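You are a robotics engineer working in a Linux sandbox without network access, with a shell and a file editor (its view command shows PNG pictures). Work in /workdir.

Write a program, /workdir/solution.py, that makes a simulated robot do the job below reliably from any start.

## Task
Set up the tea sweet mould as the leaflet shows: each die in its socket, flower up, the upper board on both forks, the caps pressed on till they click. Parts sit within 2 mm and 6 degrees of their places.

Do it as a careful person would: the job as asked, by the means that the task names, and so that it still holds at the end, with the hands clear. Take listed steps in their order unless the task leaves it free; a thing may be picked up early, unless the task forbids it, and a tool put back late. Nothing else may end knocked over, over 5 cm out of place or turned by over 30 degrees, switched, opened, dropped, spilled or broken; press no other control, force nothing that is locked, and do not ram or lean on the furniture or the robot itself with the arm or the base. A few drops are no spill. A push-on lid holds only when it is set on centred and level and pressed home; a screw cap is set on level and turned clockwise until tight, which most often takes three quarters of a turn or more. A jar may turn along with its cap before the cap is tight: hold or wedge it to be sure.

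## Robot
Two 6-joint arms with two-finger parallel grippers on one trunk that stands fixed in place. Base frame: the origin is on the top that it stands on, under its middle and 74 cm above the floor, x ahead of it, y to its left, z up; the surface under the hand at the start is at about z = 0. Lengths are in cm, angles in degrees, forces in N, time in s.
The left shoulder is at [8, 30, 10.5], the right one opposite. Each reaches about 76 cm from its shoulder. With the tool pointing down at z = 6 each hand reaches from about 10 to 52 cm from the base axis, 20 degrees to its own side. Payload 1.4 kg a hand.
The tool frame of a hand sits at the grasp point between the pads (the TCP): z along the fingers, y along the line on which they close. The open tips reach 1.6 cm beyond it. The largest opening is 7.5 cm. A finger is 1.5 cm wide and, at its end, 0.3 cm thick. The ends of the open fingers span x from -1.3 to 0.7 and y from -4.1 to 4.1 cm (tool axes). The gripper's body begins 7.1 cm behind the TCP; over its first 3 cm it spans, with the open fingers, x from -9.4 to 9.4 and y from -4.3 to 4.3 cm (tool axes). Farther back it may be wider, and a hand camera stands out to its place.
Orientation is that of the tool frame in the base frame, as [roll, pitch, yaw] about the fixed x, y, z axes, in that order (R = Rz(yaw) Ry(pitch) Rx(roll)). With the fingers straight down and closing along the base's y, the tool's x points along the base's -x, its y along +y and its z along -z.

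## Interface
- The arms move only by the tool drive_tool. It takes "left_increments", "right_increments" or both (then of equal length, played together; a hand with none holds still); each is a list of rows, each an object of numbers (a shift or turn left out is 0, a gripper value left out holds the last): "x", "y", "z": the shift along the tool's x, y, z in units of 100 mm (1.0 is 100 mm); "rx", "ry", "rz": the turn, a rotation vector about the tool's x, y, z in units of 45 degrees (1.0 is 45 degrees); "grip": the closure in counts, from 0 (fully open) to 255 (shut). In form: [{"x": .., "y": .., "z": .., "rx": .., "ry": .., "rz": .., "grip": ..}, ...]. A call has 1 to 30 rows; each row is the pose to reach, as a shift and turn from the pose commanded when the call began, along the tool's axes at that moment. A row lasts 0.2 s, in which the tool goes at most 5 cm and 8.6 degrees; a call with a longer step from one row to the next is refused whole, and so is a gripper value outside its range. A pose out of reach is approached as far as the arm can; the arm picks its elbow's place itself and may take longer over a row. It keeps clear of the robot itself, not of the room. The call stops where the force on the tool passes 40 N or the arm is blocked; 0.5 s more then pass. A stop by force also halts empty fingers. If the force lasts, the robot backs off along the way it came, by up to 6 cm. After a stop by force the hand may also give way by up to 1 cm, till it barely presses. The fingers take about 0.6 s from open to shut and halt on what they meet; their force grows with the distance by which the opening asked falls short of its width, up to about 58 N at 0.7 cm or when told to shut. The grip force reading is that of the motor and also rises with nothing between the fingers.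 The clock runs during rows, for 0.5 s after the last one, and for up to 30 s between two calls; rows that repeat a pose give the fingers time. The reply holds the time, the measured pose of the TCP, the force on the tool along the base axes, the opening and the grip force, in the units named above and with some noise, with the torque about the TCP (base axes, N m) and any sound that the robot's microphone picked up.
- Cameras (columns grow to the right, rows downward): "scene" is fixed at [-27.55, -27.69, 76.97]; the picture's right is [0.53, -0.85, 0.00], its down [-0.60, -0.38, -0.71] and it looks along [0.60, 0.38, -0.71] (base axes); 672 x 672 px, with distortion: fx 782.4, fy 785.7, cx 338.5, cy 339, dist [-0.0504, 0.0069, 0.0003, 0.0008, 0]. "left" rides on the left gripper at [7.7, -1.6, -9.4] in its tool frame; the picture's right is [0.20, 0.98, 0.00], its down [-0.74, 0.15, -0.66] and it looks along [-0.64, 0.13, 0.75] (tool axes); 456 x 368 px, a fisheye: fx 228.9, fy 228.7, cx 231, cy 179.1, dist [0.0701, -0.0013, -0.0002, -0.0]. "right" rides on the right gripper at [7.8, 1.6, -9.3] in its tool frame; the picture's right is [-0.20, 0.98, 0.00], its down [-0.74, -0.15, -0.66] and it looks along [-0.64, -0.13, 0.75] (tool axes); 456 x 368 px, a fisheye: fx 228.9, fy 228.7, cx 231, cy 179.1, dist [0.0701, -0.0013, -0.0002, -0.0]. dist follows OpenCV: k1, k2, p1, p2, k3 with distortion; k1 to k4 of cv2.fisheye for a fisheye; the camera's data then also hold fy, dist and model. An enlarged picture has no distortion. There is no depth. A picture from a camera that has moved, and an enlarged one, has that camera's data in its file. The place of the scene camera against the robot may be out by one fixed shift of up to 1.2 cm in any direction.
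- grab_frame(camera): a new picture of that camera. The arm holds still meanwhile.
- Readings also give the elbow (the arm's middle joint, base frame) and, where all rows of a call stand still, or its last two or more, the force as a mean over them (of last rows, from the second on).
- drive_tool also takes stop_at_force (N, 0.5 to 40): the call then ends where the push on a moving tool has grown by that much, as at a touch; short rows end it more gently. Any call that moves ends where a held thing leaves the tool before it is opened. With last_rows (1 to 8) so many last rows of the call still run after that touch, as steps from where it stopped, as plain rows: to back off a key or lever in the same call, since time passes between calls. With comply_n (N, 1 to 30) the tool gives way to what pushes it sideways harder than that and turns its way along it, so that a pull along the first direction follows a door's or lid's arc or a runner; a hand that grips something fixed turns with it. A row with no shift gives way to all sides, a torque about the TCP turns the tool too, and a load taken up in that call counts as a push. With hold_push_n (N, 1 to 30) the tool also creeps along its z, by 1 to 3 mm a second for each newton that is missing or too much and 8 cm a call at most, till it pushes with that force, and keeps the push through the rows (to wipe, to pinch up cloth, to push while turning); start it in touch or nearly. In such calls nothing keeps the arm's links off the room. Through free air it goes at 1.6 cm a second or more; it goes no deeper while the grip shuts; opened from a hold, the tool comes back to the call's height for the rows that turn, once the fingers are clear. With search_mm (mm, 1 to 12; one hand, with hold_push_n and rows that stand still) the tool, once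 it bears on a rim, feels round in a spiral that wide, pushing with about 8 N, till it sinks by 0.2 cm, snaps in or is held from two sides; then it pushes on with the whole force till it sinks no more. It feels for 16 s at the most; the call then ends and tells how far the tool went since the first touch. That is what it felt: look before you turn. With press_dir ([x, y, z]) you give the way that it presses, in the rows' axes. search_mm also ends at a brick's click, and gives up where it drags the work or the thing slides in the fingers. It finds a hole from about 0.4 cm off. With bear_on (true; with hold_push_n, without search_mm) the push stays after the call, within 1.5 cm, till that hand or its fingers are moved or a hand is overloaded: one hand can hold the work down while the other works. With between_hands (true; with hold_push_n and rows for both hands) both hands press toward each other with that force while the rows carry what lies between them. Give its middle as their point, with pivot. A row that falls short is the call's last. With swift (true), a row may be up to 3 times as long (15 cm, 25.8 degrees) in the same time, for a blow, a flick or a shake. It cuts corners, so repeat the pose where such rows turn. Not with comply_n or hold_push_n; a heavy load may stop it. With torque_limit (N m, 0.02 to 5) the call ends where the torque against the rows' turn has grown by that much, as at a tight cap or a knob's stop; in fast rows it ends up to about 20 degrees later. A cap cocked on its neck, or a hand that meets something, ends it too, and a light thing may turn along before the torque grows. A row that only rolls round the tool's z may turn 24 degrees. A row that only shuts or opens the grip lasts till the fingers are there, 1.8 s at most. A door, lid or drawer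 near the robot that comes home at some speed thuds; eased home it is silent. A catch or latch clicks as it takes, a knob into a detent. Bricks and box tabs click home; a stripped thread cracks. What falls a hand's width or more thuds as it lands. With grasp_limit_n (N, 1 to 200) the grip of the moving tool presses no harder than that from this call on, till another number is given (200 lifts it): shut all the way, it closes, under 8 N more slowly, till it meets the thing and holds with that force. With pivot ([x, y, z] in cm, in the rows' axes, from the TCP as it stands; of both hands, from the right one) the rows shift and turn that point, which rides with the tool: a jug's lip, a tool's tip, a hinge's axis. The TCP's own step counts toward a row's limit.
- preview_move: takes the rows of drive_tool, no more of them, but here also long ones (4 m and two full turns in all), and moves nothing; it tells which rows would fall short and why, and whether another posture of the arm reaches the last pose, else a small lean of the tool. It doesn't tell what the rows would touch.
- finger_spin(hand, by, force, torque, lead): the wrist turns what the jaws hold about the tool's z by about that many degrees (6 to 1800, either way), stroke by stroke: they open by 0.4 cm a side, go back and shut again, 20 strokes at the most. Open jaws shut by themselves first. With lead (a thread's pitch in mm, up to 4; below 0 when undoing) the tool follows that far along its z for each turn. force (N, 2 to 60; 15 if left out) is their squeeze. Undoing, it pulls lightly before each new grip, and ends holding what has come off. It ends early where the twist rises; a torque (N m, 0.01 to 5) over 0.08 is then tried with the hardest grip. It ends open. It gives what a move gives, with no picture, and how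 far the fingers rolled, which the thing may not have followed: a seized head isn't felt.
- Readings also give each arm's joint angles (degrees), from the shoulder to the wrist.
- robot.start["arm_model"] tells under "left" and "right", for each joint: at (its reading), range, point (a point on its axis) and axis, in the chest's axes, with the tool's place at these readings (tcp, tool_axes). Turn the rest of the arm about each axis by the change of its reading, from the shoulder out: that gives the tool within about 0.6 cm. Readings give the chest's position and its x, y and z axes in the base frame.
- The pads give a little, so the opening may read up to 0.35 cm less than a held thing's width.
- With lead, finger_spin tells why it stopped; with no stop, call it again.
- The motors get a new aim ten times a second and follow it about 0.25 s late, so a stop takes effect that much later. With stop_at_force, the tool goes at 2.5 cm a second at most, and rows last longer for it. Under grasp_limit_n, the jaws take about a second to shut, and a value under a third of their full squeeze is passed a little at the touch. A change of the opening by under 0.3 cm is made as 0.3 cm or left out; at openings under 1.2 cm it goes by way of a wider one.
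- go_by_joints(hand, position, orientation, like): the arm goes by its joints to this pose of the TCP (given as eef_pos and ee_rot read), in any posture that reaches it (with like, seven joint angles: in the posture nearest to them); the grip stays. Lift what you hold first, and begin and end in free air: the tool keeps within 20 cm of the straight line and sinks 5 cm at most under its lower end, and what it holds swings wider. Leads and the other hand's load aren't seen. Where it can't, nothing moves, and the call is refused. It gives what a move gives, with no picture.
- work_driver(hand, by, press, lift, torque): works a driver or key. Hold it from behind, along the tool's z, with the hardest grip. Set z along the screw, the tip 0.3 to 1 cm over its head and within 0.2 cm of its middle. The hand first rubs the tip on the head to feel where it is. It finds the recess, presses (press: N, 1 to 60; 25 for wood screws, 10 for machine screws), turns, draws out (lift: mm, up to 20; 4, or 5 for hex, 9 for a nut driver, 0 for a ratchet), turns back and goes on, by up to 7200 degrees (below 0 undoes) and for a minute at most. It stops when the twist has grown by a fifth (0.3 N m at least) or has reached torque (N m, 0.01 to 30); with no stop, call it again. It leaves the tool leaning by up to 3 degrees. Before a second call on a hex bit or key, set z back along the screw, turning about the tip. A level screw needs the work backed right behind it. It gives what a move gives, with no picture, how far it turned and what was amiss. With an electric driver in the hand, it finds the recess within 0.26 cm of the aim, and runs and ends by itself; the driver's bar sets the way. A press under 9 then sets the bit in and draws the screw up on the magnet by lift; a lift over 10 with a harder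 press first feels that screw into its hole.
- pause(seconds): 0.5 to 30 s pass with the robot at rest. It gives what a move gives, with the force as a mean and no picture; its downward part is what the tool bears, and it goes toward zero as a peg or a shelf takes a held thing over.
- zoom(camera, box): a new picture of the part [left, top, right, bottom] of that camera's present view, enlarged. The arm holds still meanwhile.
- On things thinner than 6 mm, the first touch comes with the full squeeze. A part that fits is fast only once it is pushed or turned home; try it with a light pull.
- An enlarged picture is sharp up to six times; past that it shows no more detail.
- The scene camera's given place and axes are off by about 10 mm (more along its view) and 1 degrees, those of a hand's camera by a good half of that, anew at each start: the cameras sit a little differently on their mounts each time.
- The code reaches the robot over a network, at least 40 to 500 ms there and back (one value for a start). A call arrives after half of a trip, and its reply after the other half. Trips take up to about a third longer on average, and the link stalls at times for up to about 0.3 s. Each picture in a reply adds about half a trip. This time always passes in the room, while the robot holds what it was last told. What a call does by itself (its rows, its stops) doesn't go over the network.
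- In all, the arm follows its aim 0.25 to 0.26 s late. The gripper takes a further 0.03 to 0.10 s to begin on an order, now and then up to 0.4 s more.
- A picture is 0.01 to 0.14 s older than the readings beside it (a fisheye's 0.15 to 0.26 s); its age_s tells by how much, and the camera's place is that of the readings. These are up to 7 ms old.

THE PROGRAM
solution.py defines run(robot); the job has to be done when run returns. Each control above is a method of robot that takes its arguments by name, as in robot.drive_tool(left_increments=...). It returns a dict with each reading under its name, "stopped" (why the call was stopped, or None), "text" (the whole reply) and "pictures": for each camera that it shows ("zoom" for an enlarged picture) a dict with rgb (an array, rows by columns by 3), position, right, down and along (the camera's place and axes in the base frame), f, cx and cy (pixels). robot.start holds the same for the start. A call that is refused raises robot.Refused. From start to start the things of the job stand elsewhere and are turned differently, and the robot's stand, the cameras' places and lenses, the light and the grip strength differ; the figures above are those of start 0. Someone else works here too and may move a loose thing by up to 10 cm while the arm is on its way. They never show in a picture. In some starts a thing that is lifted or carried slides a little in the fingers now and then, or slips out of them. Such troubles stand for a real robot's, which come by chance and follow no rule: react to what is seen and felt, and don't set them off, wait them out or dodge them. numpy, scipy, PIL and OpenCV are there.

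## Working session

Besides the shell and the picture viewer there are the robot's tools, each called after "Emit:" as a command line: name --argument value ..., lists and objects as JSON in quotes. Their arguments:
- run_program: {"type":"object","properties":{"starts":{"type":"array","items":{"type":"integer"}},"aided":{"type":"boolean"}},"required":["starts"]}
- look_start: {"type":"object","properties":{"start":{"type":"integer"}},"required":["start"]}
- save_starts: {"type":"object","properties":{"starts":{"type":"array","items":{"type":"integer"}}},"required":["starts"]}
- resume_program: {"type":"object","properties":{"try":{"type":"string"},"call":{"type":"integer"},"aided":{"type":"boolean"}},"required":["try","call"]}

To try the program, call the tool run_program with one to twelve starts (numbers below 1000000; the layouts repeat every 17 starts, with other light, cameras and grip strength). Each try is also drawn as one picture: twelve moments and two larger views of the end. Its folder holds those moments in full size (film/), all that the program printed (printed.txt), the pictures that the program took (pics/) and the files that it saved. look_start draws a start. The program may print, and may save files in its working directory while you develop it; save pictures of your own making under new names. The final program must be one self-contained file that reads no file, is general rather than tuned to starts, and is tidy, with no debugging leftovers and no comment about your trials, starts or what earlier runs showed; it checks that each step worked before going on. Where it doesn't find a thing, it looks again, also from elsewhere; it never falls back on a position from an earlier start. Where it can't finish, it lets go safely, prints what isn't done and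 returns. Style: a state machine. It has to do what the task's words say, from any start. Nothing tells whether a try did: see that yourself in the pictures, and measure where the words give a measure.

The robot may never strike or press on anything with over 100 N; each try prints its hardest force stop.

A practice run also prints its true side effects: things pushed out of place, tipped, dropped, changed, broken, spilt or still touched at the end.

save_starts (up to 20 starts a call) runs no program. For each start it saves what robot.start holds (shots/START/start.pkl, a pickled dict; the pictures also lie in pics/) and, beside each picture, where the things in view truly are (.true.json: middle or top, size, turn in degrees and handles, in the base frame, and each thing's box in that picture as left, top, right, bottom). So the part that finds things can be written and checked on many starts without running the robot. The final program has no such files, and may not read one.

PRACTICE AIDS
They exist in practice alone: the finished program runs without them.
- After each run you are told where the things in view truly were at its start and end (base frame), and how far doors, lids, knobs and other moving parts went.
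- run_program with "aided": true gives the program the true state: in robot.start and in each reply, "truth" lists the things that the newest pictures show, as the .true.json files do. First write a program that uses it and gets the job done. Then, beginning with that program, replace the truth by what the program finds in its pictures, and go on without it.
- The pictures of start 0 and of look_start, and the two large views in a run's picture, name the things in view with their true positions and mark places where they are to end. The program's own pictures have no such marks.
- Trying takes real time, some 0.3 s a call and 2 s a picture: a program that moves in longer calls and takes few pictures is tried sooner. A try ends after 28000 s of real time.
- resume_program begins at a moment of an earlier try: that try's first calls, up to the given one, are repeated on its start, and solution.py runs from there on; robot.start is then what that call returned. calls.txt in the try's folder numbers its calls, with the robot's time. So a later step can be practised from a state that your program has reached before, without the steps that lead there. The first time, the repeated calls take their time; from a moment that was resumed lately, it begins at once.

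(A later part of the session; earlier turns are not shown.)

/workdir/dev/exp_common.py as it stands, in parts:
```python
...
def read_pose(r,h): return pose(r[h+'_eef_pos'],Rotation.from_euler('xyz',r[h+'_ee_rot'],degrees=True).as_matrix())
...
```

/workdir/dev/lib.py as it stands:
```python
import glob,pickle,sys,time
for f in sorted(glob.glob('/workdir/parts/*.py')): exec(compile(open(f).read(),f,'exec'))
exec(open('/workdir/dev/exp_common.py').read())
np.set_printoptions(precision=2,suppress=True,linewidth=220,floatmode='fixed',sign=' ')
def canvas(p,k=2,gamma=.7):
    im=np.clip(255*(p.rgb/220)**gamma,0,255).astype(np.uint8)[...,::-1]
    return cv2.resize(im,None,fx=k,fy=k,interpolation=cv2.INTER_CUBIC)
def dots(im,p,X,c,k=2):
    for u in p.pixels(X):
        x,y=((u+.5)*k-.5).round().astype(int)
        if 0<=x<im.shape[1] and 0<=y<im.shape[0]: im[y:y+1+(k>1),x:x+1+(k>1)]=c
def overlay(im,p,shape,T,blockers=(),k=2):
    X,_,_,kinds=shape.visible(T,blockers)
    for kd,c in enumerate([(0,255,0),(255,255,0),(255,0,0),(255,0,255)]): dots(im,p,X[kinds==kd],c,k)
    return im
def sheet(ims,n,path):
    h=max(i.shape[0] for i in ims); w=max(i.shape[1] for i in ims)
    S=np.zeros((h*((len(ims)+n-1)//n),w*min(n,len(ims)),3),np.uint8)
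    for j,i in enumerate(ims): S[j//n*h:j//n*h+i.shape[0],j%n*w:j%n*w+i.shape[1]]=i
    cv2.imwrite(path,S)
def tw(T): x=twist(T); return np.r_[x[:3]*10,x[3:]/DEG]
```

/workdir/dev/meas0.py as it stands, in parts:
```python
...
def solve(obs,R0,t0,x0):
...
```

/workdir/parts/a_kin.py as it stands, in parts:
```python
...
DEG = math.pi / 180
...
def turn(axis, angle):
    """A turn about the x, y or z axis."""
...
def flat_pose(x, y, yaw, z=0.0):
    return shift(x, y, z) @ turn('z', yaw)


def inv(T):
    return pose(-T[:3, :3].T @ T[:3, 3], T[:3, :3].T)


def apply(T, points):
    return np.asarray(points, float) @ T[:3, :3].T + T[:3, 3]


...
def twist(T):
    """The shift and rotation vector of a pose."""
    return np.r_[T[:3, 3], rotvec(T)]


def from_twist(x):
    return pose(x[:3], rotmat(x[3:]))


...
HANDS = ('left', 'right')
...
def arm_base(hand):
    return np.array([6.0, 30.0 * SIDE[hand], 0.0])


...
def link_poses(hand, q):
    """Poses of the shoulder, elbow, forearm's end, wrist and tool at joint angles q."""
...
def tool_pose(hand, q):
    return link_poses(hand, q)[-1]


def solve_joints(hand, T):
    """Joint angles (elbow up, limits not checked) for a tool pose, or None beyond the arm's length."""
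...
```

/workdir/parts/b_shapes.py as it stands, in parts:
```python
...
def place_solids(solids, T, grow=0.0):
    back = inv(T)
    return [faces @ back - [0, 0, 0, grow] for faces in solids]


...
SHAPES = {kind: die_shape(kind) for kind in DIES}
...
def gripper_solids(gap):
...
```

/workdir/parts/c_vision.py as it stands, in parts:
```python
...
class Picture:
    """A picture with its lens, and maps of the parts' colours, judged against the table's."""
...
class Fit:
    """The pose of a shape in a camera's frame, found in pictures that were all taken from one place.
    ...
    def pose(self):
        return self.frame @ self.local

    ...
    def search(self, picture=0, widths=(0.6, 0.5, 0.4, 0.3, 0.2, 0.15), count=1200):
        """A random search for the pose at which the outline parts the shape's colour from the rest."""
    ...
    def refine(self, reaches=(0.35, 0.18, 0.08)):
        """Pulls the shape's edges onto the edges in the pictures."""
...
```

Emit:
run_program --starts '[3,11,16,21]' --aided true

```text
start 3: the program ran to its end; ended at 176 s after 105 calls; force stops 0; side effects: none; picture: runs/009_start3/film.png
truly, at the start (base frame, cm): lower die board middle [39.3, -3.4, 4.3], turned -87.0 degrees; round sweet die middle [30.8, 9.6, 2.0], turned 167.0 degrees; square sweet die middle [49.4, 15.3, 2.0], turned 165.0 degrees; oval sweet die middle [51.0, -2.5, 2.0], turned 13.0 degrees; hexagonal sweet die middle [57.7, 17.7, 2.0], turned -178.0 degrees; diamond sweet die middle [21.4, 17.1, 2.0], turned 162.0 degrees; upper cup board middle [15.4, -4.8, 1.2], turned -82.0 degrees; spacer fork middle [47.1, -29.7, 0.8], turned -77.0 degrees; spacer fork middle [34.1, -33.5, 0.8], turned 35.0 degrees; red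 post cap middle [27.9, -1.8, 1.1], turned -73.0 degrees; red post cap middle [29.6, -15.1, 1.1], turned 54.0 degrees; sweet mould leaflet middle [65.5, -9.0, 13.3], turned -91.0 degrees
truly, at the end (base frame, cm): lower die board middle [39.3, -3.4, 4.3], turned -87.0 degrees; round sweet die middle [30.8, 9.6, 2.0], turned 167.0 degrees; square sweet die middle [49.4, 15.3, 2.0], turned 165.0 degrees; oval sweet die middle [51.0, -2.5, 2.0], turned 13.0 degrees; hexagonal sweet die middle [57.7, 17.7, 2.0], turned -178.0 degrees; diamond sweet die middle [21.4, 17.1, 2.0], turned 162.0 degrees; upper cup board middle [15.4, -4.8, 1.2], turned -82.0 degrees; spacer fork middle [47.1, -29.7, 0.8], turned -77.0 degrees; spacer fork middle [34.1, -33.5, 0.8], turned 35.0 degrees; red post cap middle [27.9, -1.8, 1.1], turned -73.0 degrees; red post cap middle [29.6, -15.1, 1.1], turned 54.0 degrees

start 11: the program ran to its end; ended at 130 s after 103 calls; force stops 0; side effects: none; picture: runs/009_start11/film.png
truly, at the start (base frame, cm): lower die board middle [35.4, 1.4, 4.3], turned -95.0 degrees; round sweet die middle [14.4, 35.1, 2.0], turned 103.0 degrees; square sweet die middle [38.0, 25.4, 2.0], turned -75.0 degrees; oval sweet die middle [14.3, 18.8, 2.0], turned 174.0 degrees; hexagonal sweet die middle [26.5, 40.7, 2.0], turned 41.0 degrees; diamond sweet die middle [14.1, 5.4, 2.0], turned -78.0 degrees; upper cup board middle [26.6, 1.3, 1.2], turned -95.0 degrees; spacer fork middle [45.9, 4.7, 0.8], turned 99.0 degrees; spacer fork middle [40.9, -22.6, 0.8], turned 46.0 degrees; red post cap middle [26.9, -19.8, 1.1], turned 143.0 degrees; red post cap middle [24.6, -31.5, 1.1], turned 75.0 degrees; sweet mould leaflet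 middle [61.9, -0.9, 13.3], turned -102.0 degrees
truly, at the end (base frame, cm): lower die board middle [35.4, 1.4, 4.3], turned -95.0 degrees; round sweet die middle [14.4, 35.1, 2.0], turned 103.0 degrees; square sweet die middle [38.0, 25.4, 2.0], turned -75.0 degrees; oval sweet die middle [14.3, 18.8, 2.0], turned 174.0 degrees; hexagonal sweet die middle [26.5, 40.7, 2.0], turned 41.0 degrees; upper cup board middle [26.6, 1.3, 1.2], turned -95.0 degrees; spacer fork middle [45.9, 4.7, 0.8], turned 99.0 degrees; spacer fork middle [40.9, -22.6, 0.8], turned 46.0 degrees; red post cap middle [26.9, -19.8, 1.1], turned 143.0 degrees; red post cap middle [24.6, -31.5, 1.1], turned 75.0 degrees

start 16: the program ran to its end; ended at 126 s after 102 calls; force stops 0; side effects: none; picture: runs/009_start16/film.png
truly, at the start (base frame, cm): lower die board middle [38.0, -1.3, 4.3], turned -78.0 degrees; round sweet die middle [45.9, 29.7, 2.0], turned 0.0 degrees; square sweet die middle [44.7, 3.8, 2.0], turned -111.0 degrees; oval sweet die middle [9.3, 11.5, 2.0], turned 145.0 degrees; hexagonal sweet die middle [24.7, 34.1, 2.0], turned -153.0 degrees; diamond sweet die middle [32.3, 26.2, 2.0], turned 116.0 degrees; upper cup board middle [24.7, -1.2, 1.2], turned -63.0 degrees; spacer fork middle [47.3, -21.2, 0.8], turned -174.0 degrees; spacer fork middle [23.5, -22.5, 0.8], turned 24.0 degrees; red post cap middle [51.0, -30.8, 1.1], turned 18.0 degrees; red post cap middle [30.6, -22.1, 1.1], turned 44.0 degrees; sweet mould leaflet middle [61.0, -4.9, 13.3], turned -75.0 degrees
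truly, at the end (base frame, cm): lower die board middle [38.0, -1.3, 4.3], turned -78.0 degrees; round sweet die middle [45.9, 29.7, 2.0], turned 0.0 degrees; square sweet die middle [44.7, 3.8, 2.0], turned -111.0 degrees; oval sweet die middle [9.3, 11.5, 2.0], turned 145.0 degrees; hexagonal sweet die middle [24.7, 34.1, 2.0], turned -153.0 degrees; diamond sweet die middle [32.3, 26.2, 2.0], turned 116.0 degrees; upper cup board middle [24.7, -1.2, 1.2], turned -63.0 degrees; spacer fork middle [47.3, -21.2, 0.8], turned -174.0 degrees; spacer fork middle [23.5, -22.5, 0.8], turned 24.0 degrees; red post cap middle [51.0, -30.8, 1.1], turned 18.0 degrees; red post cap middle [30.6, -22.1, 1.1], turned 44.0 degrees

start 21: the program ran to its end; ended at 157 s after 102 calls; force stops 0; side effects: none; picture: runs/009_start21/film.png
truly, at the start (base frame, cm): lower die board middle [36.4, 0.8, 4.3], turned -100.0 degrees; round sweet die middle [7.0, 16.4, 2.0], turned 130.0 degrees; square sweet die middle [33.3, 38.3, 2.0], turned 87.0 degrees; oval sweet die middle [51.7, 16.1, 2.0], turned -147.0 degrees; hexagonal sweet die middle [12.4, 4.7, 2.0], turned -74.0 degrees; diamond sweet die middle [16.1, -7.7, 2.0], turned 112.0 degrees; upper cup board middle [23.4, -0.9, 1.2], turned -85.0 degrees; spacer fork middle [26.5, -39.5, 0.8], turned 9.0 degrees; spacer fork middle [41.6, -24.2, 0.8], turned -88.0 degrees; red post cap middle [47.2, -34.8, 1.1], turned -19.0 degrees; red post cap middle [12.7, -17.2, 1.1], turned 98.0 degrees; sweet mould leaflet middle [61.9, -9.2, 13.3], turned -84.0 degrees
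truly, at the end (base frame, cm): lower die board middle [36.4, 0.8, 4.3], turned -100.0 degrees; round sweet die middle [7.0, 16.4, 2.0], turned 130.0 degrees; square sweet die middle [33.3, 38.3, 2.0], turned 87.0 degrees; oval sweet die middle [51.7, 16.1, 2.0], turned -147.0 degrees; hexagonal sweet die middle [12.4, 4.7, 2.0], turned -74.0 degrees; diamond sweet die middle [16.1, -7.7, 2.0], turned 112.0 degrees; upper cup board middle [23.4, -0.9, 1.2], turned -85.0 degrees; spacer fork middle [26.5, -39.5, 0.8], turned 9.0 degrees; spacer fork middle [41.6, -24.2, 0.8], turned -88.0 degrees; red post cap middle [47.2, -34.8, 1.1], turned -19.0 degrees; red post cap middle [12.7, -17.2, 1.1], turned 98.0 degrees
```

```bash
cd /workdir/dev && cat > v1.py <<'E'
from lib import *
L=pickle.load(open(sys.argv[1]+'/log.pkl','rb'))
ims=[]
for e in L:
    if e['tag']=='grip':
        print(e['hand'],e['reply'][e['hand']+'_finger_gap'],e['reply'][e['hand']+'_grasp_force'])
        if e['hand']=='left':
            for p in e['pics']: ims.append(canvas(Picture(p),1,.5))
sheet(ims[::2]+ims[1::2],3,'/tmp/a.png')
print([e for e in L if e['tag']=='cal' and 'pics' in e][0]['truth'][0])
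E
python v1.py ../runs/008_start0
```

```text
left 0.0 39.1
left 3.39 0.1
left 7.46 0.1
right 0.0 44.5
right 3.39 0.1
right 7.49 0.0
{'name': 'lower die board', 'centre': [36.4, 7.1, 4.3], 'size': [35.6, 7.2, 8.7], 'yaw': -102.0, 'tilt': 0, 'foot_top_z': [0.0, 8.7]}
```

View /tmp/a.png

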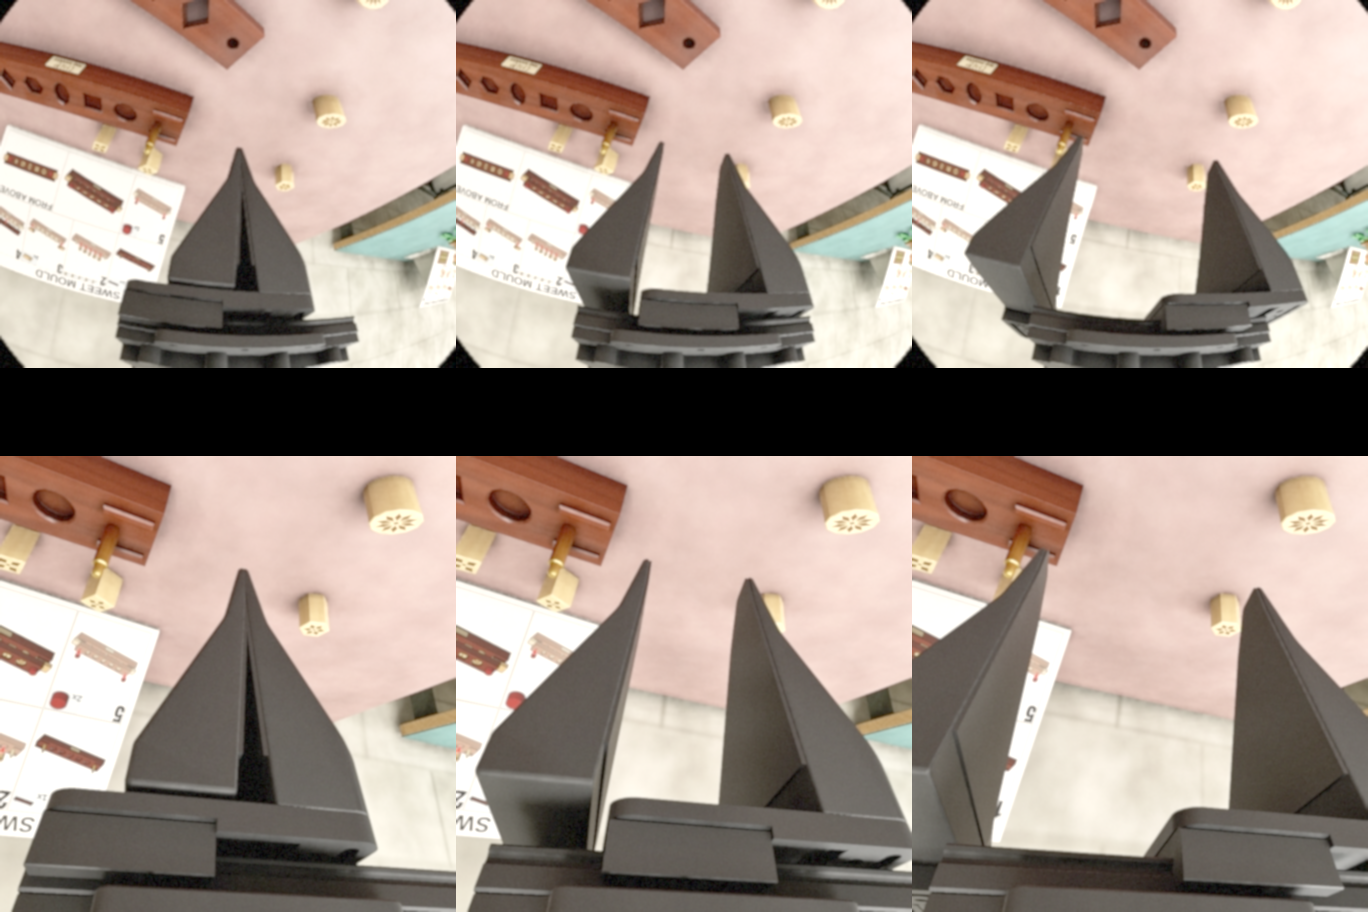

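```bash
cd /workdir/dev && cat > cal1.py <<'E'
from lib import *
out={}
for d in ['008_start0','009_start3','009_start11','009_start16','009_start21']:
    L=pickle.load(open('../runs/'+d+'/log.pkl','rb'))
    b=[t for t in L[-1]['truth'] if t['name'].startswith('lower')][0]; B=flat_pose(*b['centre'][:2],b['yaw']*DEG)
    for h in HANDS:
        obs=[];ims=[]
        for e in L:
            if e['hand']!=h or 'pics' not in e or e['pics'][0]['rgb'].shape[0]!=368: continue
            if e['tag']=='grip' and e['reply'][h+'_finger_gap']<7: continue
            p=Picture(e['pics'][0]); M=read_pose(e['reply'],h); C=inv(p.pose)
            bl=place_solids(gripper_solids(7.5),C@M,.5)
            f=Fit(SHAPES['lower'],[p],C@B,C@pose(M[:3,3]),[1,1,1,.05,.05,.05],bl).search(widths=(1.5,1,.8,.6,.5,.4,.3,.2)).refine()
            r=np.array(e['reply'][h+'_joint angles'])
            q=(r[[0,1,3,4,5,6]]-[0,0,0,0,90,0])*DEG*([-1,1,1,1,-1,-1] if h=='left' else 1)
            obs.append(dict(M=M,P=p.pose,F=f.pose,frame=f.frame,info=f.information,quality=f.quality,seen=f.seen,q=q,cmd=e['cmd'],force=e['reply'][h+'_contact_force'],moment=e['reply'][h+'_moment']))
            ims.append(overlay(canvas(p,1),p,f.shape,f.pose,bl,1))
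        print(d,h,np.array([o['quality'] for o in obs]))
        X=np.array([tw(inv(o['M'])@o['P']) for o in obs]); print('  cam in tool',X.mean(0),X.std(0))
        out[d,h]=(B,obs)
        sheet(ims,4,'/tmp/cal_%s_%s.png'%(d,h))
pickle.dump(out,open('cal1.pkl','wb'))
E
python cal1.py
```

```text
008_start0 left [ 0.74  0.83  0.90  0.88  0.82  0.88  0.76  0.85  0.80  0.82  0.84  0.79  0.77  0.82  0.82  0.86  0.88]
  cam in tool [ 75.99 -15.16 -93.22 -34.31 -27.98  74.66] [ 0.18  0.16  0.16  0.07  0.08  0.05]
008_start0 right [ 0.92  0.24  0.82  0.92  0.88  0.87  0.89  0.73  0.96  0.97  0.83  0.88  0.83  0.88  0.88  0.86  0.85]
  cam in tool [ 78.81  15.88 -92.60 -29.49 -36.29  96.78] [ 0.21  0.26  0.15  0.06  0.11  0.06]
009_start3 left [ 0.84  0.80  0.80  0.86  0.78  0.78  0.84  0.80  0.80  0.79  0.79  0.81  0.81  0.84  0.86  0.92  0.82]
  cam in tool [ 76.09 -15.09 -93.32 -34.35 -28.01  74.69] [ 0.13  0.21  0.22  0.05  0.04  0.03]
009_start3 right [ 0.86  0.88  0.83  0.84  0.83  0.85  0.83  0.83  0.86  0.87  0.85  0.85  0.83  0.85  0.86  0.85  0.84]
  cam in tool [ 78.87  15.81 -92.58 -29.51 -36.29  96.79] [ 0.17  0.17  0.27  0.10  0.08  0.04]
009_start11 left [ 0.76  0.58  0.81  0.89  0.77  0.78  0.81  0.82  0.86  0.76  0.74  0.88  0.80  0.91  0.94  0.61  0.80]
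  cam in tool [ 76.05 -15.12 -93.27 -34.38 -28.03  74.67] [ 0.34  0.18  0.25  0.06  0.08  0.05]
009_start11 right [ 0.85  0.85  0.83  0.85  0.95  0.89  0.84  0.90  0.82  0.86  0.83  0.82  0.81  0.87  0.83  0.79  0.87]
  cam in tool [ 78.88  15.86 -92.56 -29.55 -36.25  96.71] [ 0.29  0.22  0.14  0.09  0.07  0.05]
009_start16 left [ 0.76  0.78  0.82  0.88  0.78  0.82  0.85  0.82  0.86  0.81  0.88  0.87  0.84  0.89  0.93  0.85  0.83]
  cam in tool [ 75.91 -15.13 -93.27 -34.35 -27.88  74.68] [ 0.26  0.25  0.20  0.07  0.04  0.04]
009_start16 right [ 0.83  0.85  0.89  0.85  0.86  0.84  0.86  0.85  0.85  0.84  0.89  0.85  0.84  0.85  0.83  0.81  0.87]
  cam in tool [ 78.86  15.85 -92.55 -29.47 -36.19  96.84] [ 0.12  0.22  0.13  0.09  0.04  0.04]
009_start21 left [ 0.83  0.84  0.85  0.86  0.85  0.82  0.85  0.83  0.84  0.82  0.79  0.85  0.83  0.93  0.92  0.81  0.83]
  cam in tool [ 76.00 -15.12 -93.30 -34.35 -27.93  74.64] [ 0.42  0.30  0.24  0.05  0.07  0.06]
009_start21 right [ 0.85  0.86  0.86  0.83  0.93  0.92  0.86  0.93  0.75  0.88  0.91  0.86  0.84  0.80  0.85  0.83  0.81]
  cam in tool [ 78.85  15.91 -92.59 -29.49 -36.23  96.81] [ 0.28  0.20  0.24  0.07  0.05  0.04]
```

```bash
cd /workdir/dev && cat > cal2.py <<'E'
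from lib import *
from scipy.optimize import least_squares
D=pickle.load(open('cal1.pkl','rb'))
def lever(h,q):
    s,e,f,w,t=link_poses(h,q)
    cm=[(apply(s,[0,0,13]),1.0,1),(apply(e,[-4,0,13]),1.0,2),(apply(f,[0,0,5]),.45,3),(apply(t,[-3,0,-11]),.9,5)]
    ax=[None,(s[:3,3],s[:3,1]),(e[:3,3],e[:3,1]),(f[:3,3],f[:3,1]),(w[:3,3],w[:3,0]),(w[:3,3],w[:3,2])]
    tq=np.zeros(6)
    for j in range(1,6):
        for c,m,l in cm:
            if l>=j: tq[j]+=np.cross(c-ax[j][0],[0,0,-9.81*m])@ax[j][1]/100
    return tq
for key,(B,obs) in D.items():
    h=key[1]; obs=[o for o in obs if o['quality']>.7]
    for i,o in enumerate(obs):
        o['q']=solve_joints(h,o['M']); o['tq']=lever(h,o['q']); o['qc']=solve_joints(h,o['cmd'])
        o['dir']=np.sign(o['q']-obs[i-1]['q']) if i else np.zeros(6)
    print(key)
    for name,use in [('mount+base','mb'),('mount+joint','mj'),('+sag','mjs'),('+back','mjk'),('+sag+back','mjsk'),('+all','mjskb')]:
        sig=np.r_[[.6]*3,[.015]*3,[.04*('j' in use)]*6,[.01*('s' in use)]*6,[.005*('k' in use)]*6,[.5*('b' in use)]*3,[.02*('b' in use)]*3,.03,.03,.005]
        def model(x,o):
            x=x*sig
            q=o['q']+x[6:12]+x[12:18]*o['tq']-x[18:24]*o['dir']
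            A=pose(arm_base(h))
            cam=A@from_twist(x[24:30])@inv(A)@tool_pose(h,q)@inv(o['M'])@o['P']@from_twist(x[:6])
            Bt=B@flat_pose(*x[30:33])
            return twist(inv(o['F'])@inv(cam)@Bt)
        def res(x): return np.r_[np.concatenate([model(x,o)/np.r_[.05,.05,.05,.005,.002,.002] for o in obs]),x]
        r=least_squares(res,np.zeros(33),loss='soft_l1',f_scale=2); x=r.x*sig
        E=np.array([model(r.x,o) for o in obs]); rms=np.sqrt((E**2).mean(0))
        print('  ',name.ljust(12),rms[:3]*10,rms[3:]/DEG,'cost %.0f'%r.cost)
        if name in('+sag+back',): print('      mount',x[:3]*10,x[3:6]/DEG,'off',x[6:12]/DEG,'\n      sag',x[12:18]/DEG,'back',x[18:24]/DEG)
    print('   tq range',np.min([o['tq'] for o in obs],0),np.max([o['tq'] for o in obs],0))
E
python cal2.py | head -62
```

```text
('008_start0', 'left')
   mount+base   [ 3.38  2.56  3.93] [ 1.10  0.43  0.49] cost 542
   mount+joint  [ 1.24  1.61  1.89] [ 1.03  0.30  0.44] cost 297
   +sag         [ 1.02  1.55  1.31] [ 1.00  0.26  0.45] cost 240
   +back        [ 0.69  1.82  1.50] [ 1.05  0.28  0.37] cost 266
   +sag+back    [ 0.68  1.45  1.18] [ 1.00  0.24  0.40] cost 216
      mount [-4.52  2.63  0.57] [-0.19  0.19  0.13] off [-0.12 -0.61 -0.97 -1.20  0.52 -1.76] 
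      sag [ 0.00  0.19  0.16 -0.70 -0.37  0.36] back [ 0.11  0.04 -0.09  0.01  0.09 -0.01]
   +all         [ 0.48  1.31  1.17] [ 1.04  0.20  0.35] cost 149
   tq range [ 0.00  0.66  4.58 -0.03 -0.29 -0.07] [ 0.00  7.37  5.19  0.60  0.29  0.07]
('008_start0', 'right')
   mount+base   [ 3.10  2.37  2.73] [ 0.45  0.47  0.19] cost 367
   mount+joint  [ 1.09  1.29  1.69] [ 0.37  0.24  0.20] cost 152
   +sag         [ 1.02  1.34  1.60] [ 0.35  0.21  0.20] cost 145
   +back        [ 1.02  0.97  1.57] [ 0.36  0.22  0.16] cost 120
   +sag+back    [ 0.95  1.05  1.53] [ 0.32  0.20  0.15] cost 114
      mount [ 0.25  2.50  1.64] [-0.90 -0.13  0.06] off [-0.53  0.65 -1.00  1.80  0.27  0.54] 
      sag [ 0.00  0.03  0.08  0.26  0.41  0.26] back [ 0.18  0.12  0.07 -0.02  0.08 -0.01]
   +all         [ 0.83  1.10  1.44] [ 0.32  0.21  0.16] cost 103
   tq range [ 0.00  0.31  4.53  0.05 -0.16 -0.06] [ 0.00  7.69  5.43  0.89  0.40  0.07]
('009_start3', 'left')
   mount+base   [ 7.94  5.88  8.71] [ 1.06  1.33  0.35] cost 1296
   mount+joint  [ 2.94  2.71  4.11] [ 0.89  0.56  0.28] cost 521
   +sag         [ 3.40  2.92  3.69] [ 0.88  0.45  0.29] cost 456
   +back        [ 2.74  2.69  4.17] [ 0.84  0.47  0.23] cost 464
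   +sag+back    [ 3.12  2.90  3.64] [ 0.83  0.44  0.23] cost 427
      mount [ 0.64  4.61 -6.91] [-0.50 -0.36  0.16] off [-0.21 -1.44 -1.90 -3.02  1.36  2.18] 
      sag [-0.00  0.19  0.34  0.30  0.74 -0.14] back [ 0.12 -0.02 -0.14 -0.08  0.08  0.10]
   +all         [ 2.83  2.43  3.75] [ 0.90  0.37  0.23] cost 301
   tq range [ 0.00  0.50  4.59  0.02 -0.30 -0.02] [ 0.00  8.39  5.18  0.59  0.05  0.07]
('009_start3', 'right')
   mount+base   [ 3.36  2.03  3.95] [ 0.73  0.43  0.22] cost 480
   mount+joint  [ 1.19  0.65  1.24] [ 0.62  0.24  0.19] cost 196
   +sag         [ 1.10  0.81  0.95] [ 0.50  0.21  0.19] cost 151
   +back        [ 0.89  0.66  1.24] [ 0.54  0.23  0.18] cost 168
   +sag+back    [ 1.01  0.81  0.92] [ 0.49  0.20  0.18] cost 145
      mount [  2.94  10.01   2.43] [ 0.58  0.37  0.33] off [ 0.20 -0.89  0.35 -1.45 -0.79  0.86] 
      sag [-0.00  0.16 -0.08  0.21  0.52 -0.21] back [ 0.05  0.07  0.04  0.06  0.00  0.03]
   +all         [ 0.79  0.52  0.78] [ 0.54  0.19  0.14] cost 87
   tq range [ 0.00 -0.22  4.36  0.04 -0.26 -0.06] [ 0.00  6.38  5.16  0.89  0.40  0.08]
('009_start11', 'left')
   mount+base   [ 2.96  1.88  3.11] [ 0.71  0.39  0.25] cost 347
   mount+joint  [ 1.56  1.82  1.74] [ 0.72  0.42  0.19] cost 221
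   +sag         [ 1.39  1.68  1.56] [ 0.68  0.38  0.19] cost 203
   +back        [ 1.22  1.69  1.71] [ 0.70  0.37  0.17] cost 196
   +sag+back    [ 1.25  1.44  1.58] [ 0.69  0.33  0.17] cost 176
      mount [  1.46   0.16  12.10] [-0.29 -0.16  0.06] off [-0.31  1.28 -2.64  1.91 -1.92  0.99] 
      sag [-0.00 -0.04  0.20  0.90  0.59  0.48] back [ 0.12  0.12  0.18  0.08  0.13  0.08]
   +all         [ 0.66  1.52  1.49] [ 0.75  0.26  0.16] cost 134
   tq range [ 0.00  0.71  4.56  0.09 -0.29 -0.02] [ 0.00  7.70  5.17  0.59  0.05  0.07]
('009_start11', 'right')
   mount+base   [ 1.89  2.08  3.32] [ 0.56  0.48  0.28] cost 383
   mount+joint  [ 1.10  1.09  0.97] [ 0.31  0.41  0.20] cost 189
   +sag         [ 1.37  1.03  0.55] [ 0.32  0.38  0.21] cost 150
   +back        [ 1.09  0.86  0.71] [ 0.31  0.37  0.17] cost 145
   +sag+back    [ 1.23  0.88  0.51] [ 0.32  0.36  0.17] cost 131
      mount [ 1.02  6.97  1.20] [-0.04  0.28  0.25] off [-0.04 -0.71  1.00 -1.27 -1.35  0.64] 
      sag [ 0.00  0.08 -0.11  0.41  0.34 -0.41] back [ 0.13 -0.09 -0.01 -0.00  0.02  0.01]
   +all         [ 0.81  0.80  0.59] [ 0.30  0.35  0.17] cost 101
   tq range [ 0.00 -0.20  4.36  0.04 -0.27 -0.06] [ 0.00  9.23  5.16  0.89  0.38  0.08]
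('009_start16', 'left')
   mount+base   [ 6.14  3.50  4.03] [ 1.49  0.99  0.23] cost 835
```

View /tmp/cal_009_start3_left.png

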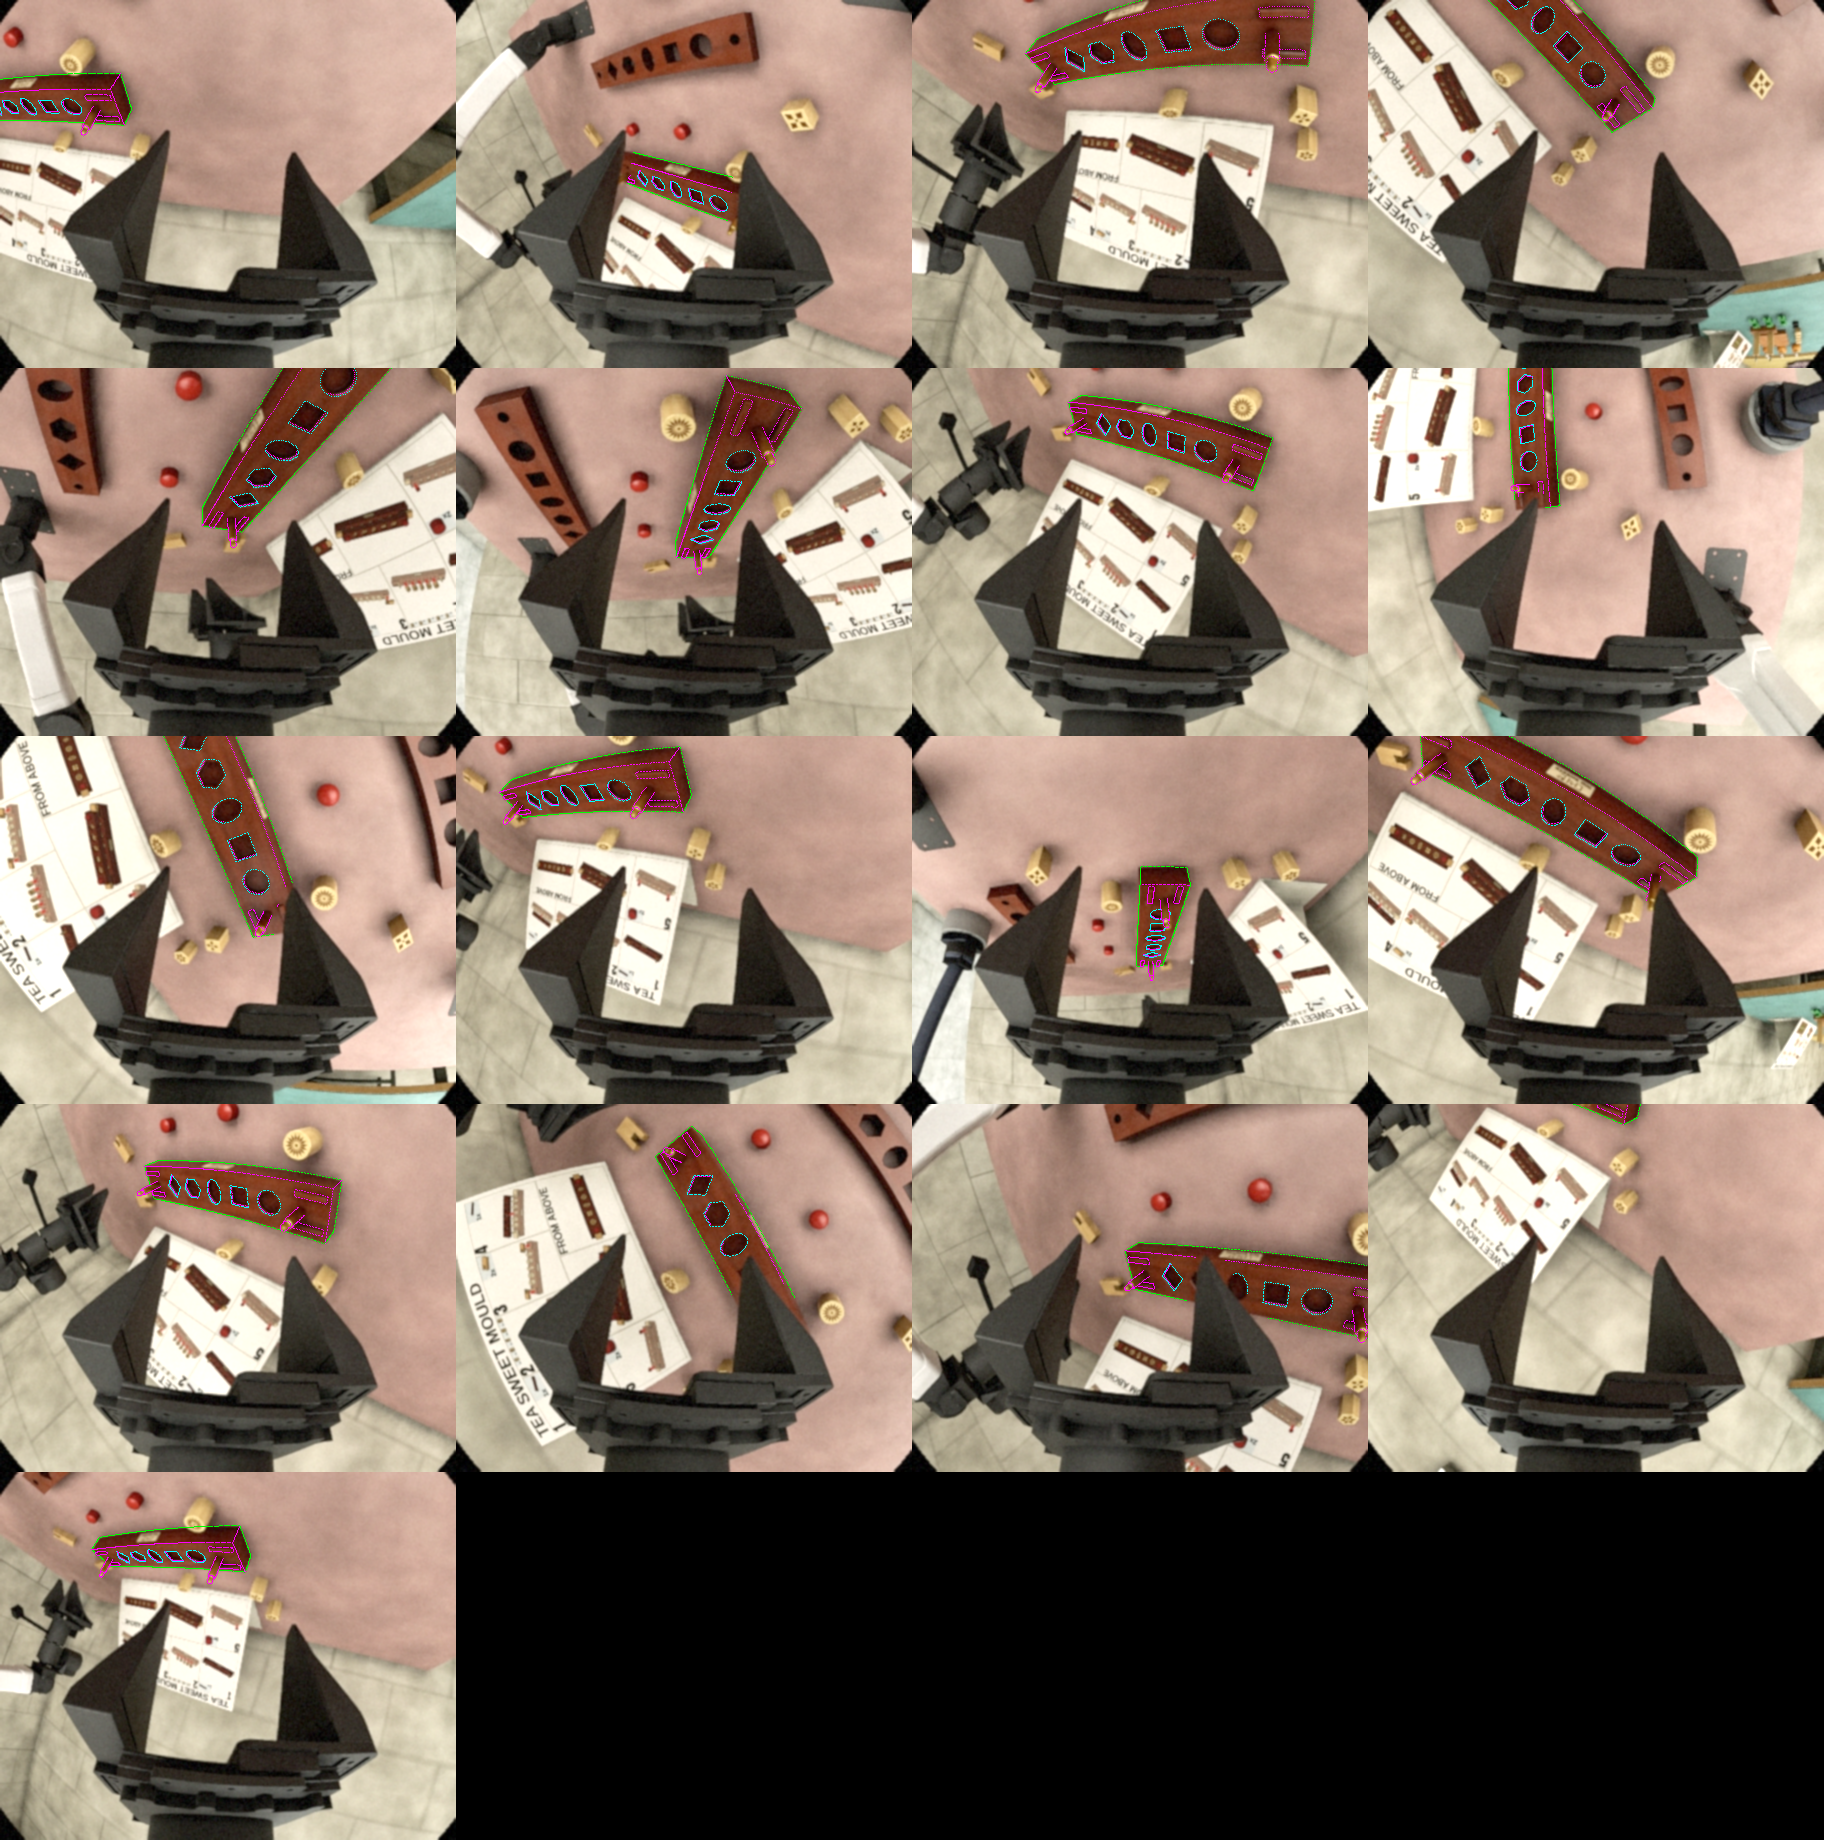

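```bash
cd /workdir/dev && cat > cal3.py <<'E'
from lib import *
exec(open('cal2.py').read().split('for key')[0])
from scipy.optimize import minimize
def adj(T):
    A=np.zeros((6,6)); R=T[:3,:3]; A[:3,:3]=A[3:,3:]=R; A[:3,3:]=np.cross(T[:3,3],R.T).T; return A
sets=[]
for key,(B,obs) in D.items():
    h=key[1]
    for i,o in enumerate(obs):
        o['q']=solve_joints(h,o['M']); o['tq']=lever(h,o['q']); o['qc']=solve_joints(h,o['cmd'])
        o['dir']=np.sign(o['q']-obs[i-1]['q']) if i else np.zeros(6)
    obs=[o for o in obs if o['quality']>.7 and o['seen']>40]
    # linearise about joint offset fit
    def err(x,o):
        cam=tool_pose(h,o['q']+x[6:12])@inv(o['M'])@o['P']@from_twist(x[:6]); return twist(inv(cam)@B@inv(o['F']))
    x0=least_squares(lambda x:np.r_[np.concatenate([err(x,o)/[.3,.3,.3,.01,.01,.01] for o in obs]),x/np.r_[[.6]*3,[.01]*3,[.04]*6]],np.zeros(12)).x
    G={};y=[];R=[]
    for o in obs:
        q=o['q']; s,e,f,w,t=link_poses(h,q+x0[6:]); cam=t@inv(o['M'])@o['P']; C=inv(cam)
        fr=[pose(arm_base(h))@turn('z',q[0]),s,e,f,w,w@turn('z',q[5])]
        J=np.array([adj(C@F)[:,3+a] for F,a in zip(fr,(2,1,1,1,0,2))]).T
        y.append(err(x0,o)+x0[:6]+J@x0[6:])
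        A=adj(o['frame']); R.append(A@np.linalg.inv(o['info'])@A.T)
        g=dict(mp=np.eye(6)[:,:3],mr=np.eye(6)[:,3:]*DEG,off123=J[:,:3]*DEG,off456=J[:,3:]*DEG,gain=J*q*DEG,s1=np.c_[J*np.sin(q),J*np.cos(q)]*DEG,s2=np.c_[J*np.sin(2*q),J*np.cos(2*q)]*DEG,s4=np.c_[J*np.sin(4*q),J*np.cos(4*q)]*DEG,
           sag23=(J*o['tq'])[:,:3]*DEG,sag456=(J*o['tq'])[:,3:]*DEG,back=J*o['dir']*DEG,gsign=J*np.tanh(o['tq']/.03)*DEG,
           basep=adj(C@pose(arm_base(h)))[:,:3],baser=adj(C@pose(arm_base(h)))[:,3:]*DEG,
           linkp=np.hstack([adj(C@F)[:,:3] for F in fr[:5]]),linkr=np.hstack([adj(C@F)[:,3:] for F in fr[:5]])*DEG,
           board=adj(C@B)[:,[0,1,5]]*[.03,.03,.005]/.3,jn=J*DEG)
        for k,v in g.items(): G.setdefault(k,[]).append(v)
    from scipy.linalg import block_diag
    G={k:(block_diag(*v) if k=='jn' else np.vstack(v)) for k,v in G.items()}
    K={k:v@v.T for k,v in G.items()}; K['vis']=block_diag(*R)
    sets.append((np.concatenate(y),K,G,key))
names=list(sets[0][1])
def nll(t):
    s=np.exp(2*t); c=0; g=np.zeros(len(t))
    for y,K,_,_ in sets:
        S=sum(a*K[n] for a,n in zip(s,names)); Si=np.linalg.inv(S); al=Si@y
        c+=.5*y@al+.5*np.linalg.slogdet(S)[1]
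        g+=[a*((Si*K[n]).sum()-al@K[n]@al) for a,n in zip(s,names)]
    return c,g
r=minimize(nll,np.log(np.full(len(names),.3)),jac=True,method='L-BFGS-B',bounds=[(-7,3)]*len(names))
print(r.fun,{n:round(float(v),3) for n,v in zip(names,np.exp(r.x))})
s=dict(zip(names,np.exp(2*r.x)))
for y,K,G,key in sets:
    al=np.linalg.solve(sum(s[n]*K[n] for n in names),y)
    print(key[0][4:],key[1][0],*[str(s[n]*G[n].T@al) for n in sys.argv[1:]])
E
python cal3.py mp mr off123 off456 gsign sag23 sag456
```

```text
-2901.3001010763774 {'mp': 0.444, 'mr': 0.317, 'off123': 0.113, 'off456': 1.54, 'gain': 0.001, 's1': 0.001, 's2': 0.003, 's4': 0.031, 'sag23': 0.055, 'sag456': 0.13, 'back': 0.061, 'gsign': 0.035, 'basep': 0.527, 'baser': 0.286, 'linkp': 0.001, 'linkr': 0.001, 'board': 0.399, 'jn': 0.033, 'vis': 2.193}
start0 l [-0.37  0.17  0.25] [-0.01  0.03 -0.01] [-0.01  0.03 -0.00] [-1.94  0.91 -1.61] [ 0.00  0.00 -0.00 -0.01  0.03  0.02] [ 0.00  0.08  0.01] [-0.05  0.01  0.02]
start0 r [ 0.00  0.46 -0.00] [-0.78 -0.12 -0.05] [-0.03 -0.00 -0.01] [ 1.81  0.08  0.84] [ 0.00 -0.00 -0.00  0.00  0.05  0.01] [ 0.00  0.04 -0.00] [ 0.05  0.05  0.01]
start3 l [ 0.01  0.61 -0.77] [-0.44 -0.23 -0.06] [-0.01  0.02 -0.04] [-3.82  1.64  2.35] [ 0.00  0.00 -0.00 -0.00  0.01  0.01] [ 0.00  0.06 -0.03] [ 0.08  0.01  0.01]
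start3 r [ 0.31  0.90  0.25] [ 0.37  0.35  0.30] [-0.02 -0.03 -0.02] [-1.93 -1.25  0.71] [ 0.00  0.03 -0.00 -0.00  0.02  0.01] [ 0.00  0.05 -0.02] [ 0.06  0.01  0.01]
start11 l [ 0.22  0.49  0.76] [-0.22 -0.00  0.01] [-0.04  0.01  0.02] [ 1.12 -1.59  0.78] [ 0.00  0.00  0.00  0.00  0.01  0.01] [ 0.00  0.04  0.05] [ 0.15  0.02  0.01]
start11 r [ 0.13  0.66  0.19] [-0.06  0.24  0.22] [-0.04 -0.02 -0.04] [-1.11 -1.43  0.55] [ 0.00  0.00 -0.00  0.00 -0.01 -0.00] [ 0.00  0.03 -0.02] [ 0.13  0.01  0.01]
start16 l [-0.47  0.51 -0.29] [-0.62 -0.14 -0.05] [ 0.03  0.09  0.04] [ 2.61  0.56  0.14] [ 0.00  0.01  0.00 -0.00  0.01  0.02] [ 0.00  0.08  0.04] [-0.07  0.07  0.01]
start16 r [-0.17  0.83 -0.24] [ 0.31  0.08  0.02] [-0.04 -0.01 -0.03] [ 0.56 -1.09 -1.40] [ 0.00  0.00 -0.00  0.00  0.01 -0.01] [ 0.00  0.05 -0.00] [ 0.07 -0.00 -0.00]
start21 l [-0.15  0.17 -0.46] [-0.20  0.04  0.15] [ 0.02  0.00 -0.03] [-0.87  1.45  1.62] [ 0.00  0.00 -0.00 -0.00  0.02  0.02] [ 0.00  0.07 -0.02] [ 0.10  0.04  0.01]
start21 r [-0.14  0.20 -0.62] [ 0.02 -0.01 -0.03] [ 0.04 -0.05  0.03] [-1.03  1.98 -0.92] [ 0.00  0.01  0.00 -0.00  0.04  0.00] [ 0.00  0.04  0.06] [-0.06  0.03  0.00]
```

```bash
cd /workdir/dev && python cal3.py basep baser off456 back| tail -10; cat > stiff.py <<'E'
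from lib import *
D=pickle.load(open('cal1.pkl','rb'))
X=[];Y=[];S=[]
for key,(B,obs) in D.items():
    h=key[1]; x=[];sg=[]
    for i,o in enumerate(obs):
        if not i: continue
        q=solve_joints(h,o['M']); qc=solve_joints(h,o['cmd'])
        s,e,f,w,t=link_poses(h,q); fr=[pose(arm_base(h)),s,e,f,w,w]
        ax=np.array([F[:3,a] for F,a in zip(fr,(2,1,1,1,0,2))]); pt=np.array([F[:3,3] for F in fr])
        tau=np.cross(ax,t[:3,3]-pt)@o['force']/100+ax@o['moment']
        x.append(qc-q); Y.append(tau); sg.append(np.sign(qc-solve_joints(h,obs[i-1]['cmd'])))
    x=np.array(x);sg=np.array(sg); X+=list(x)
    c=np.array([np.polyfit(sg[:,j],x[:,j],1) for j in range(6)])/DEG
    print(key[0][4:],h[0],'lag',c[:,0],'bias',c[:,1],'res',(x/DEG-sg*c[:,0]-c[:,1]).std(0))
X=np.array(X);Y=np.array(Y)
for j in range(6):
    c=np.polyfit(X[:,j],Y[:,j],1); print(j,c,np.corrcoef(X[:,j],Y[:,j])[0,1].round(3),Y[:,j].std().round(3))
E
python stiff.py
```

```text
start0 l [-0.53  0.41  0.12] [ 0.35 -0.50 -0.06] [-1.94  0.91 -1.61] [-0.13 -0.00  0.02 -0.02 -0.04 -0.02]
start0 r [ 0.51  0.04 -0.27] [-0.10 -0.16 -0.18] [ 1.81  0.08  0.84] [-0.14  0.00  0.01  0.01 -0.01 -0.01]
start3 l [-1.52  0.55  0.15] [ 0.32 -0.17 -0.04] [-3.82  1.64  2.35] [-0.12  0.01  0.03 -0.01 -0.01 -0.03]
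start3 r [-0.79 -0.30  0.15] [-0.26 -0.05 -0.13] [-1.93 -1.25  0.71] [-0.11  0.01 -0.00 -0.01 -0.02 -0.06]
start11 l [ 0.53 -0.21 -0.12] [ 0.39 -0.19 -0.24] [ 1.12 -1.59  0.78] [-0.10 -0.00 -0.03 -0.01 -0.02 -0.02]
start11 r [-0.47 -0.25 -0.07] [ 0.02  0.06 -0.25] [-1.11 -1.43  0.55] [-0.15  0.05 -0.02 -0.02 -0.07  0.01]
start16 l [ 1.55 -0.02 -0.10] [ 0.12 -0.26  0.22] [ 2.61  0.56  0.14] [-0.15 -0.02  0.03 -0.02 -0.01 -0.06]
start16 r [ 0.35 -0.11 -0.16] [-0.28 -0.28 -0.25] [ 0.56 -1.09 -1.40] [-0.11 -0.02 -0.00 -0.01 -0.01 -0.05]
start21 l [-0.23  0.20 -0.05] [ 0.26 -0.24  0.14] [-0.87  1.45  1.62] [-0.11 -0.01  0.03  0.01  0.01 -0.03]
start21 r [-0.39  0.43 -0.04] [ 0.16 -0.27  0.23] [-1.03  1.98 -0.92] [-0.09  0.02  0.01 -0.00  0.00 -0.01]
start0 l lag [ 0.13  0.20  0.32  0.26  0.28  0.19] bias [ 0.04  0.06  0.01  0.08 -0.06  0.03] res [ 0.22  0.22  0.35  0.24  0.16  0.24]
start0 r lag [ 0.13  0.30  0.27  0.10  0.19  0.20] bias [-0.07 -0.06  0.02 -0.01 -0.02 -0.11] res [ 0.38  0.21  0.29  0.23  0.22  0.44]
start3 l lag [ 0.21  0.20  0.28  0.18  0.30  0.37] bias [-0.07 -0.07  0.08 -0.05 -0.02 -0.06] res [ 0.15  0.19  0.27  0.30  0.21  0.31]
start3 r lag [ 0.12  0.20  0.20  0.11  0.26  0.25] bias [ 0.04 -0.00 -0.03  0.05 -0.00  0.06] res [ 0.11  0.10  0.13  0.18  0.20  0.15]
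start11 l lag [ 0.26  0.20  0.23  0.14  0.28  0.45] bias [-0.15  0.03  0.03 -0.11 -0.02 -0.14] res [ 0.36  0.22  0.38  0.34  0.16  0.38]
start11 r lag [ 0.07  0.32  0.44  0.18  0.26  0.21] bias [ 0.06 -0.06 -0.02  0.06 -0.01  0.01] res [ 0.19  0.24  0.46  0.35  0.15  0.20]
start16 l lag [ 0.28  0.32  0.23  0.28  0.36  0.28] bias [-0.02 -0.08 -0.05  0.10 -0.06 -0.03] res [ 0.23  0.16  0.34  0.25  0.26  0.29]
start16 r lag [ 0.21  0.27  0.29  0.28  0.28  0.35] bias [-0.09  0.11 -0.11  0.00 -0.05  0.02] res [ 0.19  0.18  0.19  0.17  0.18  0.26]
start21 l lag [ 0.10  0.32  0.36  0.19  0.26  0.26] bias [ 0.07 -0.06  0.02  0.03  0.06  0.06] res [ 0.19  0.28  0.35  0.23  0.16  0.26]
start21 r lag [ 0.26  0.20  0.21  0.21  0.30  0.31] bias [-0.14  0.14 -0.20  0.04 -0.09 -0.04] res [ 0.19  0.17  0.23  0.18  0.14  0.28]
0 [-6.26 -0.05] -0.134 0.25
1 [ 20.03   0.06] 0.378 0.309
2 [-42.60   0.12] -0.472 0.682
3 [-1.32  0.12] -0.017 0.453
4 [ 0.75  0.03] 0.04 0.11
5 [-1.66  0.00] -0.175 0.069
```

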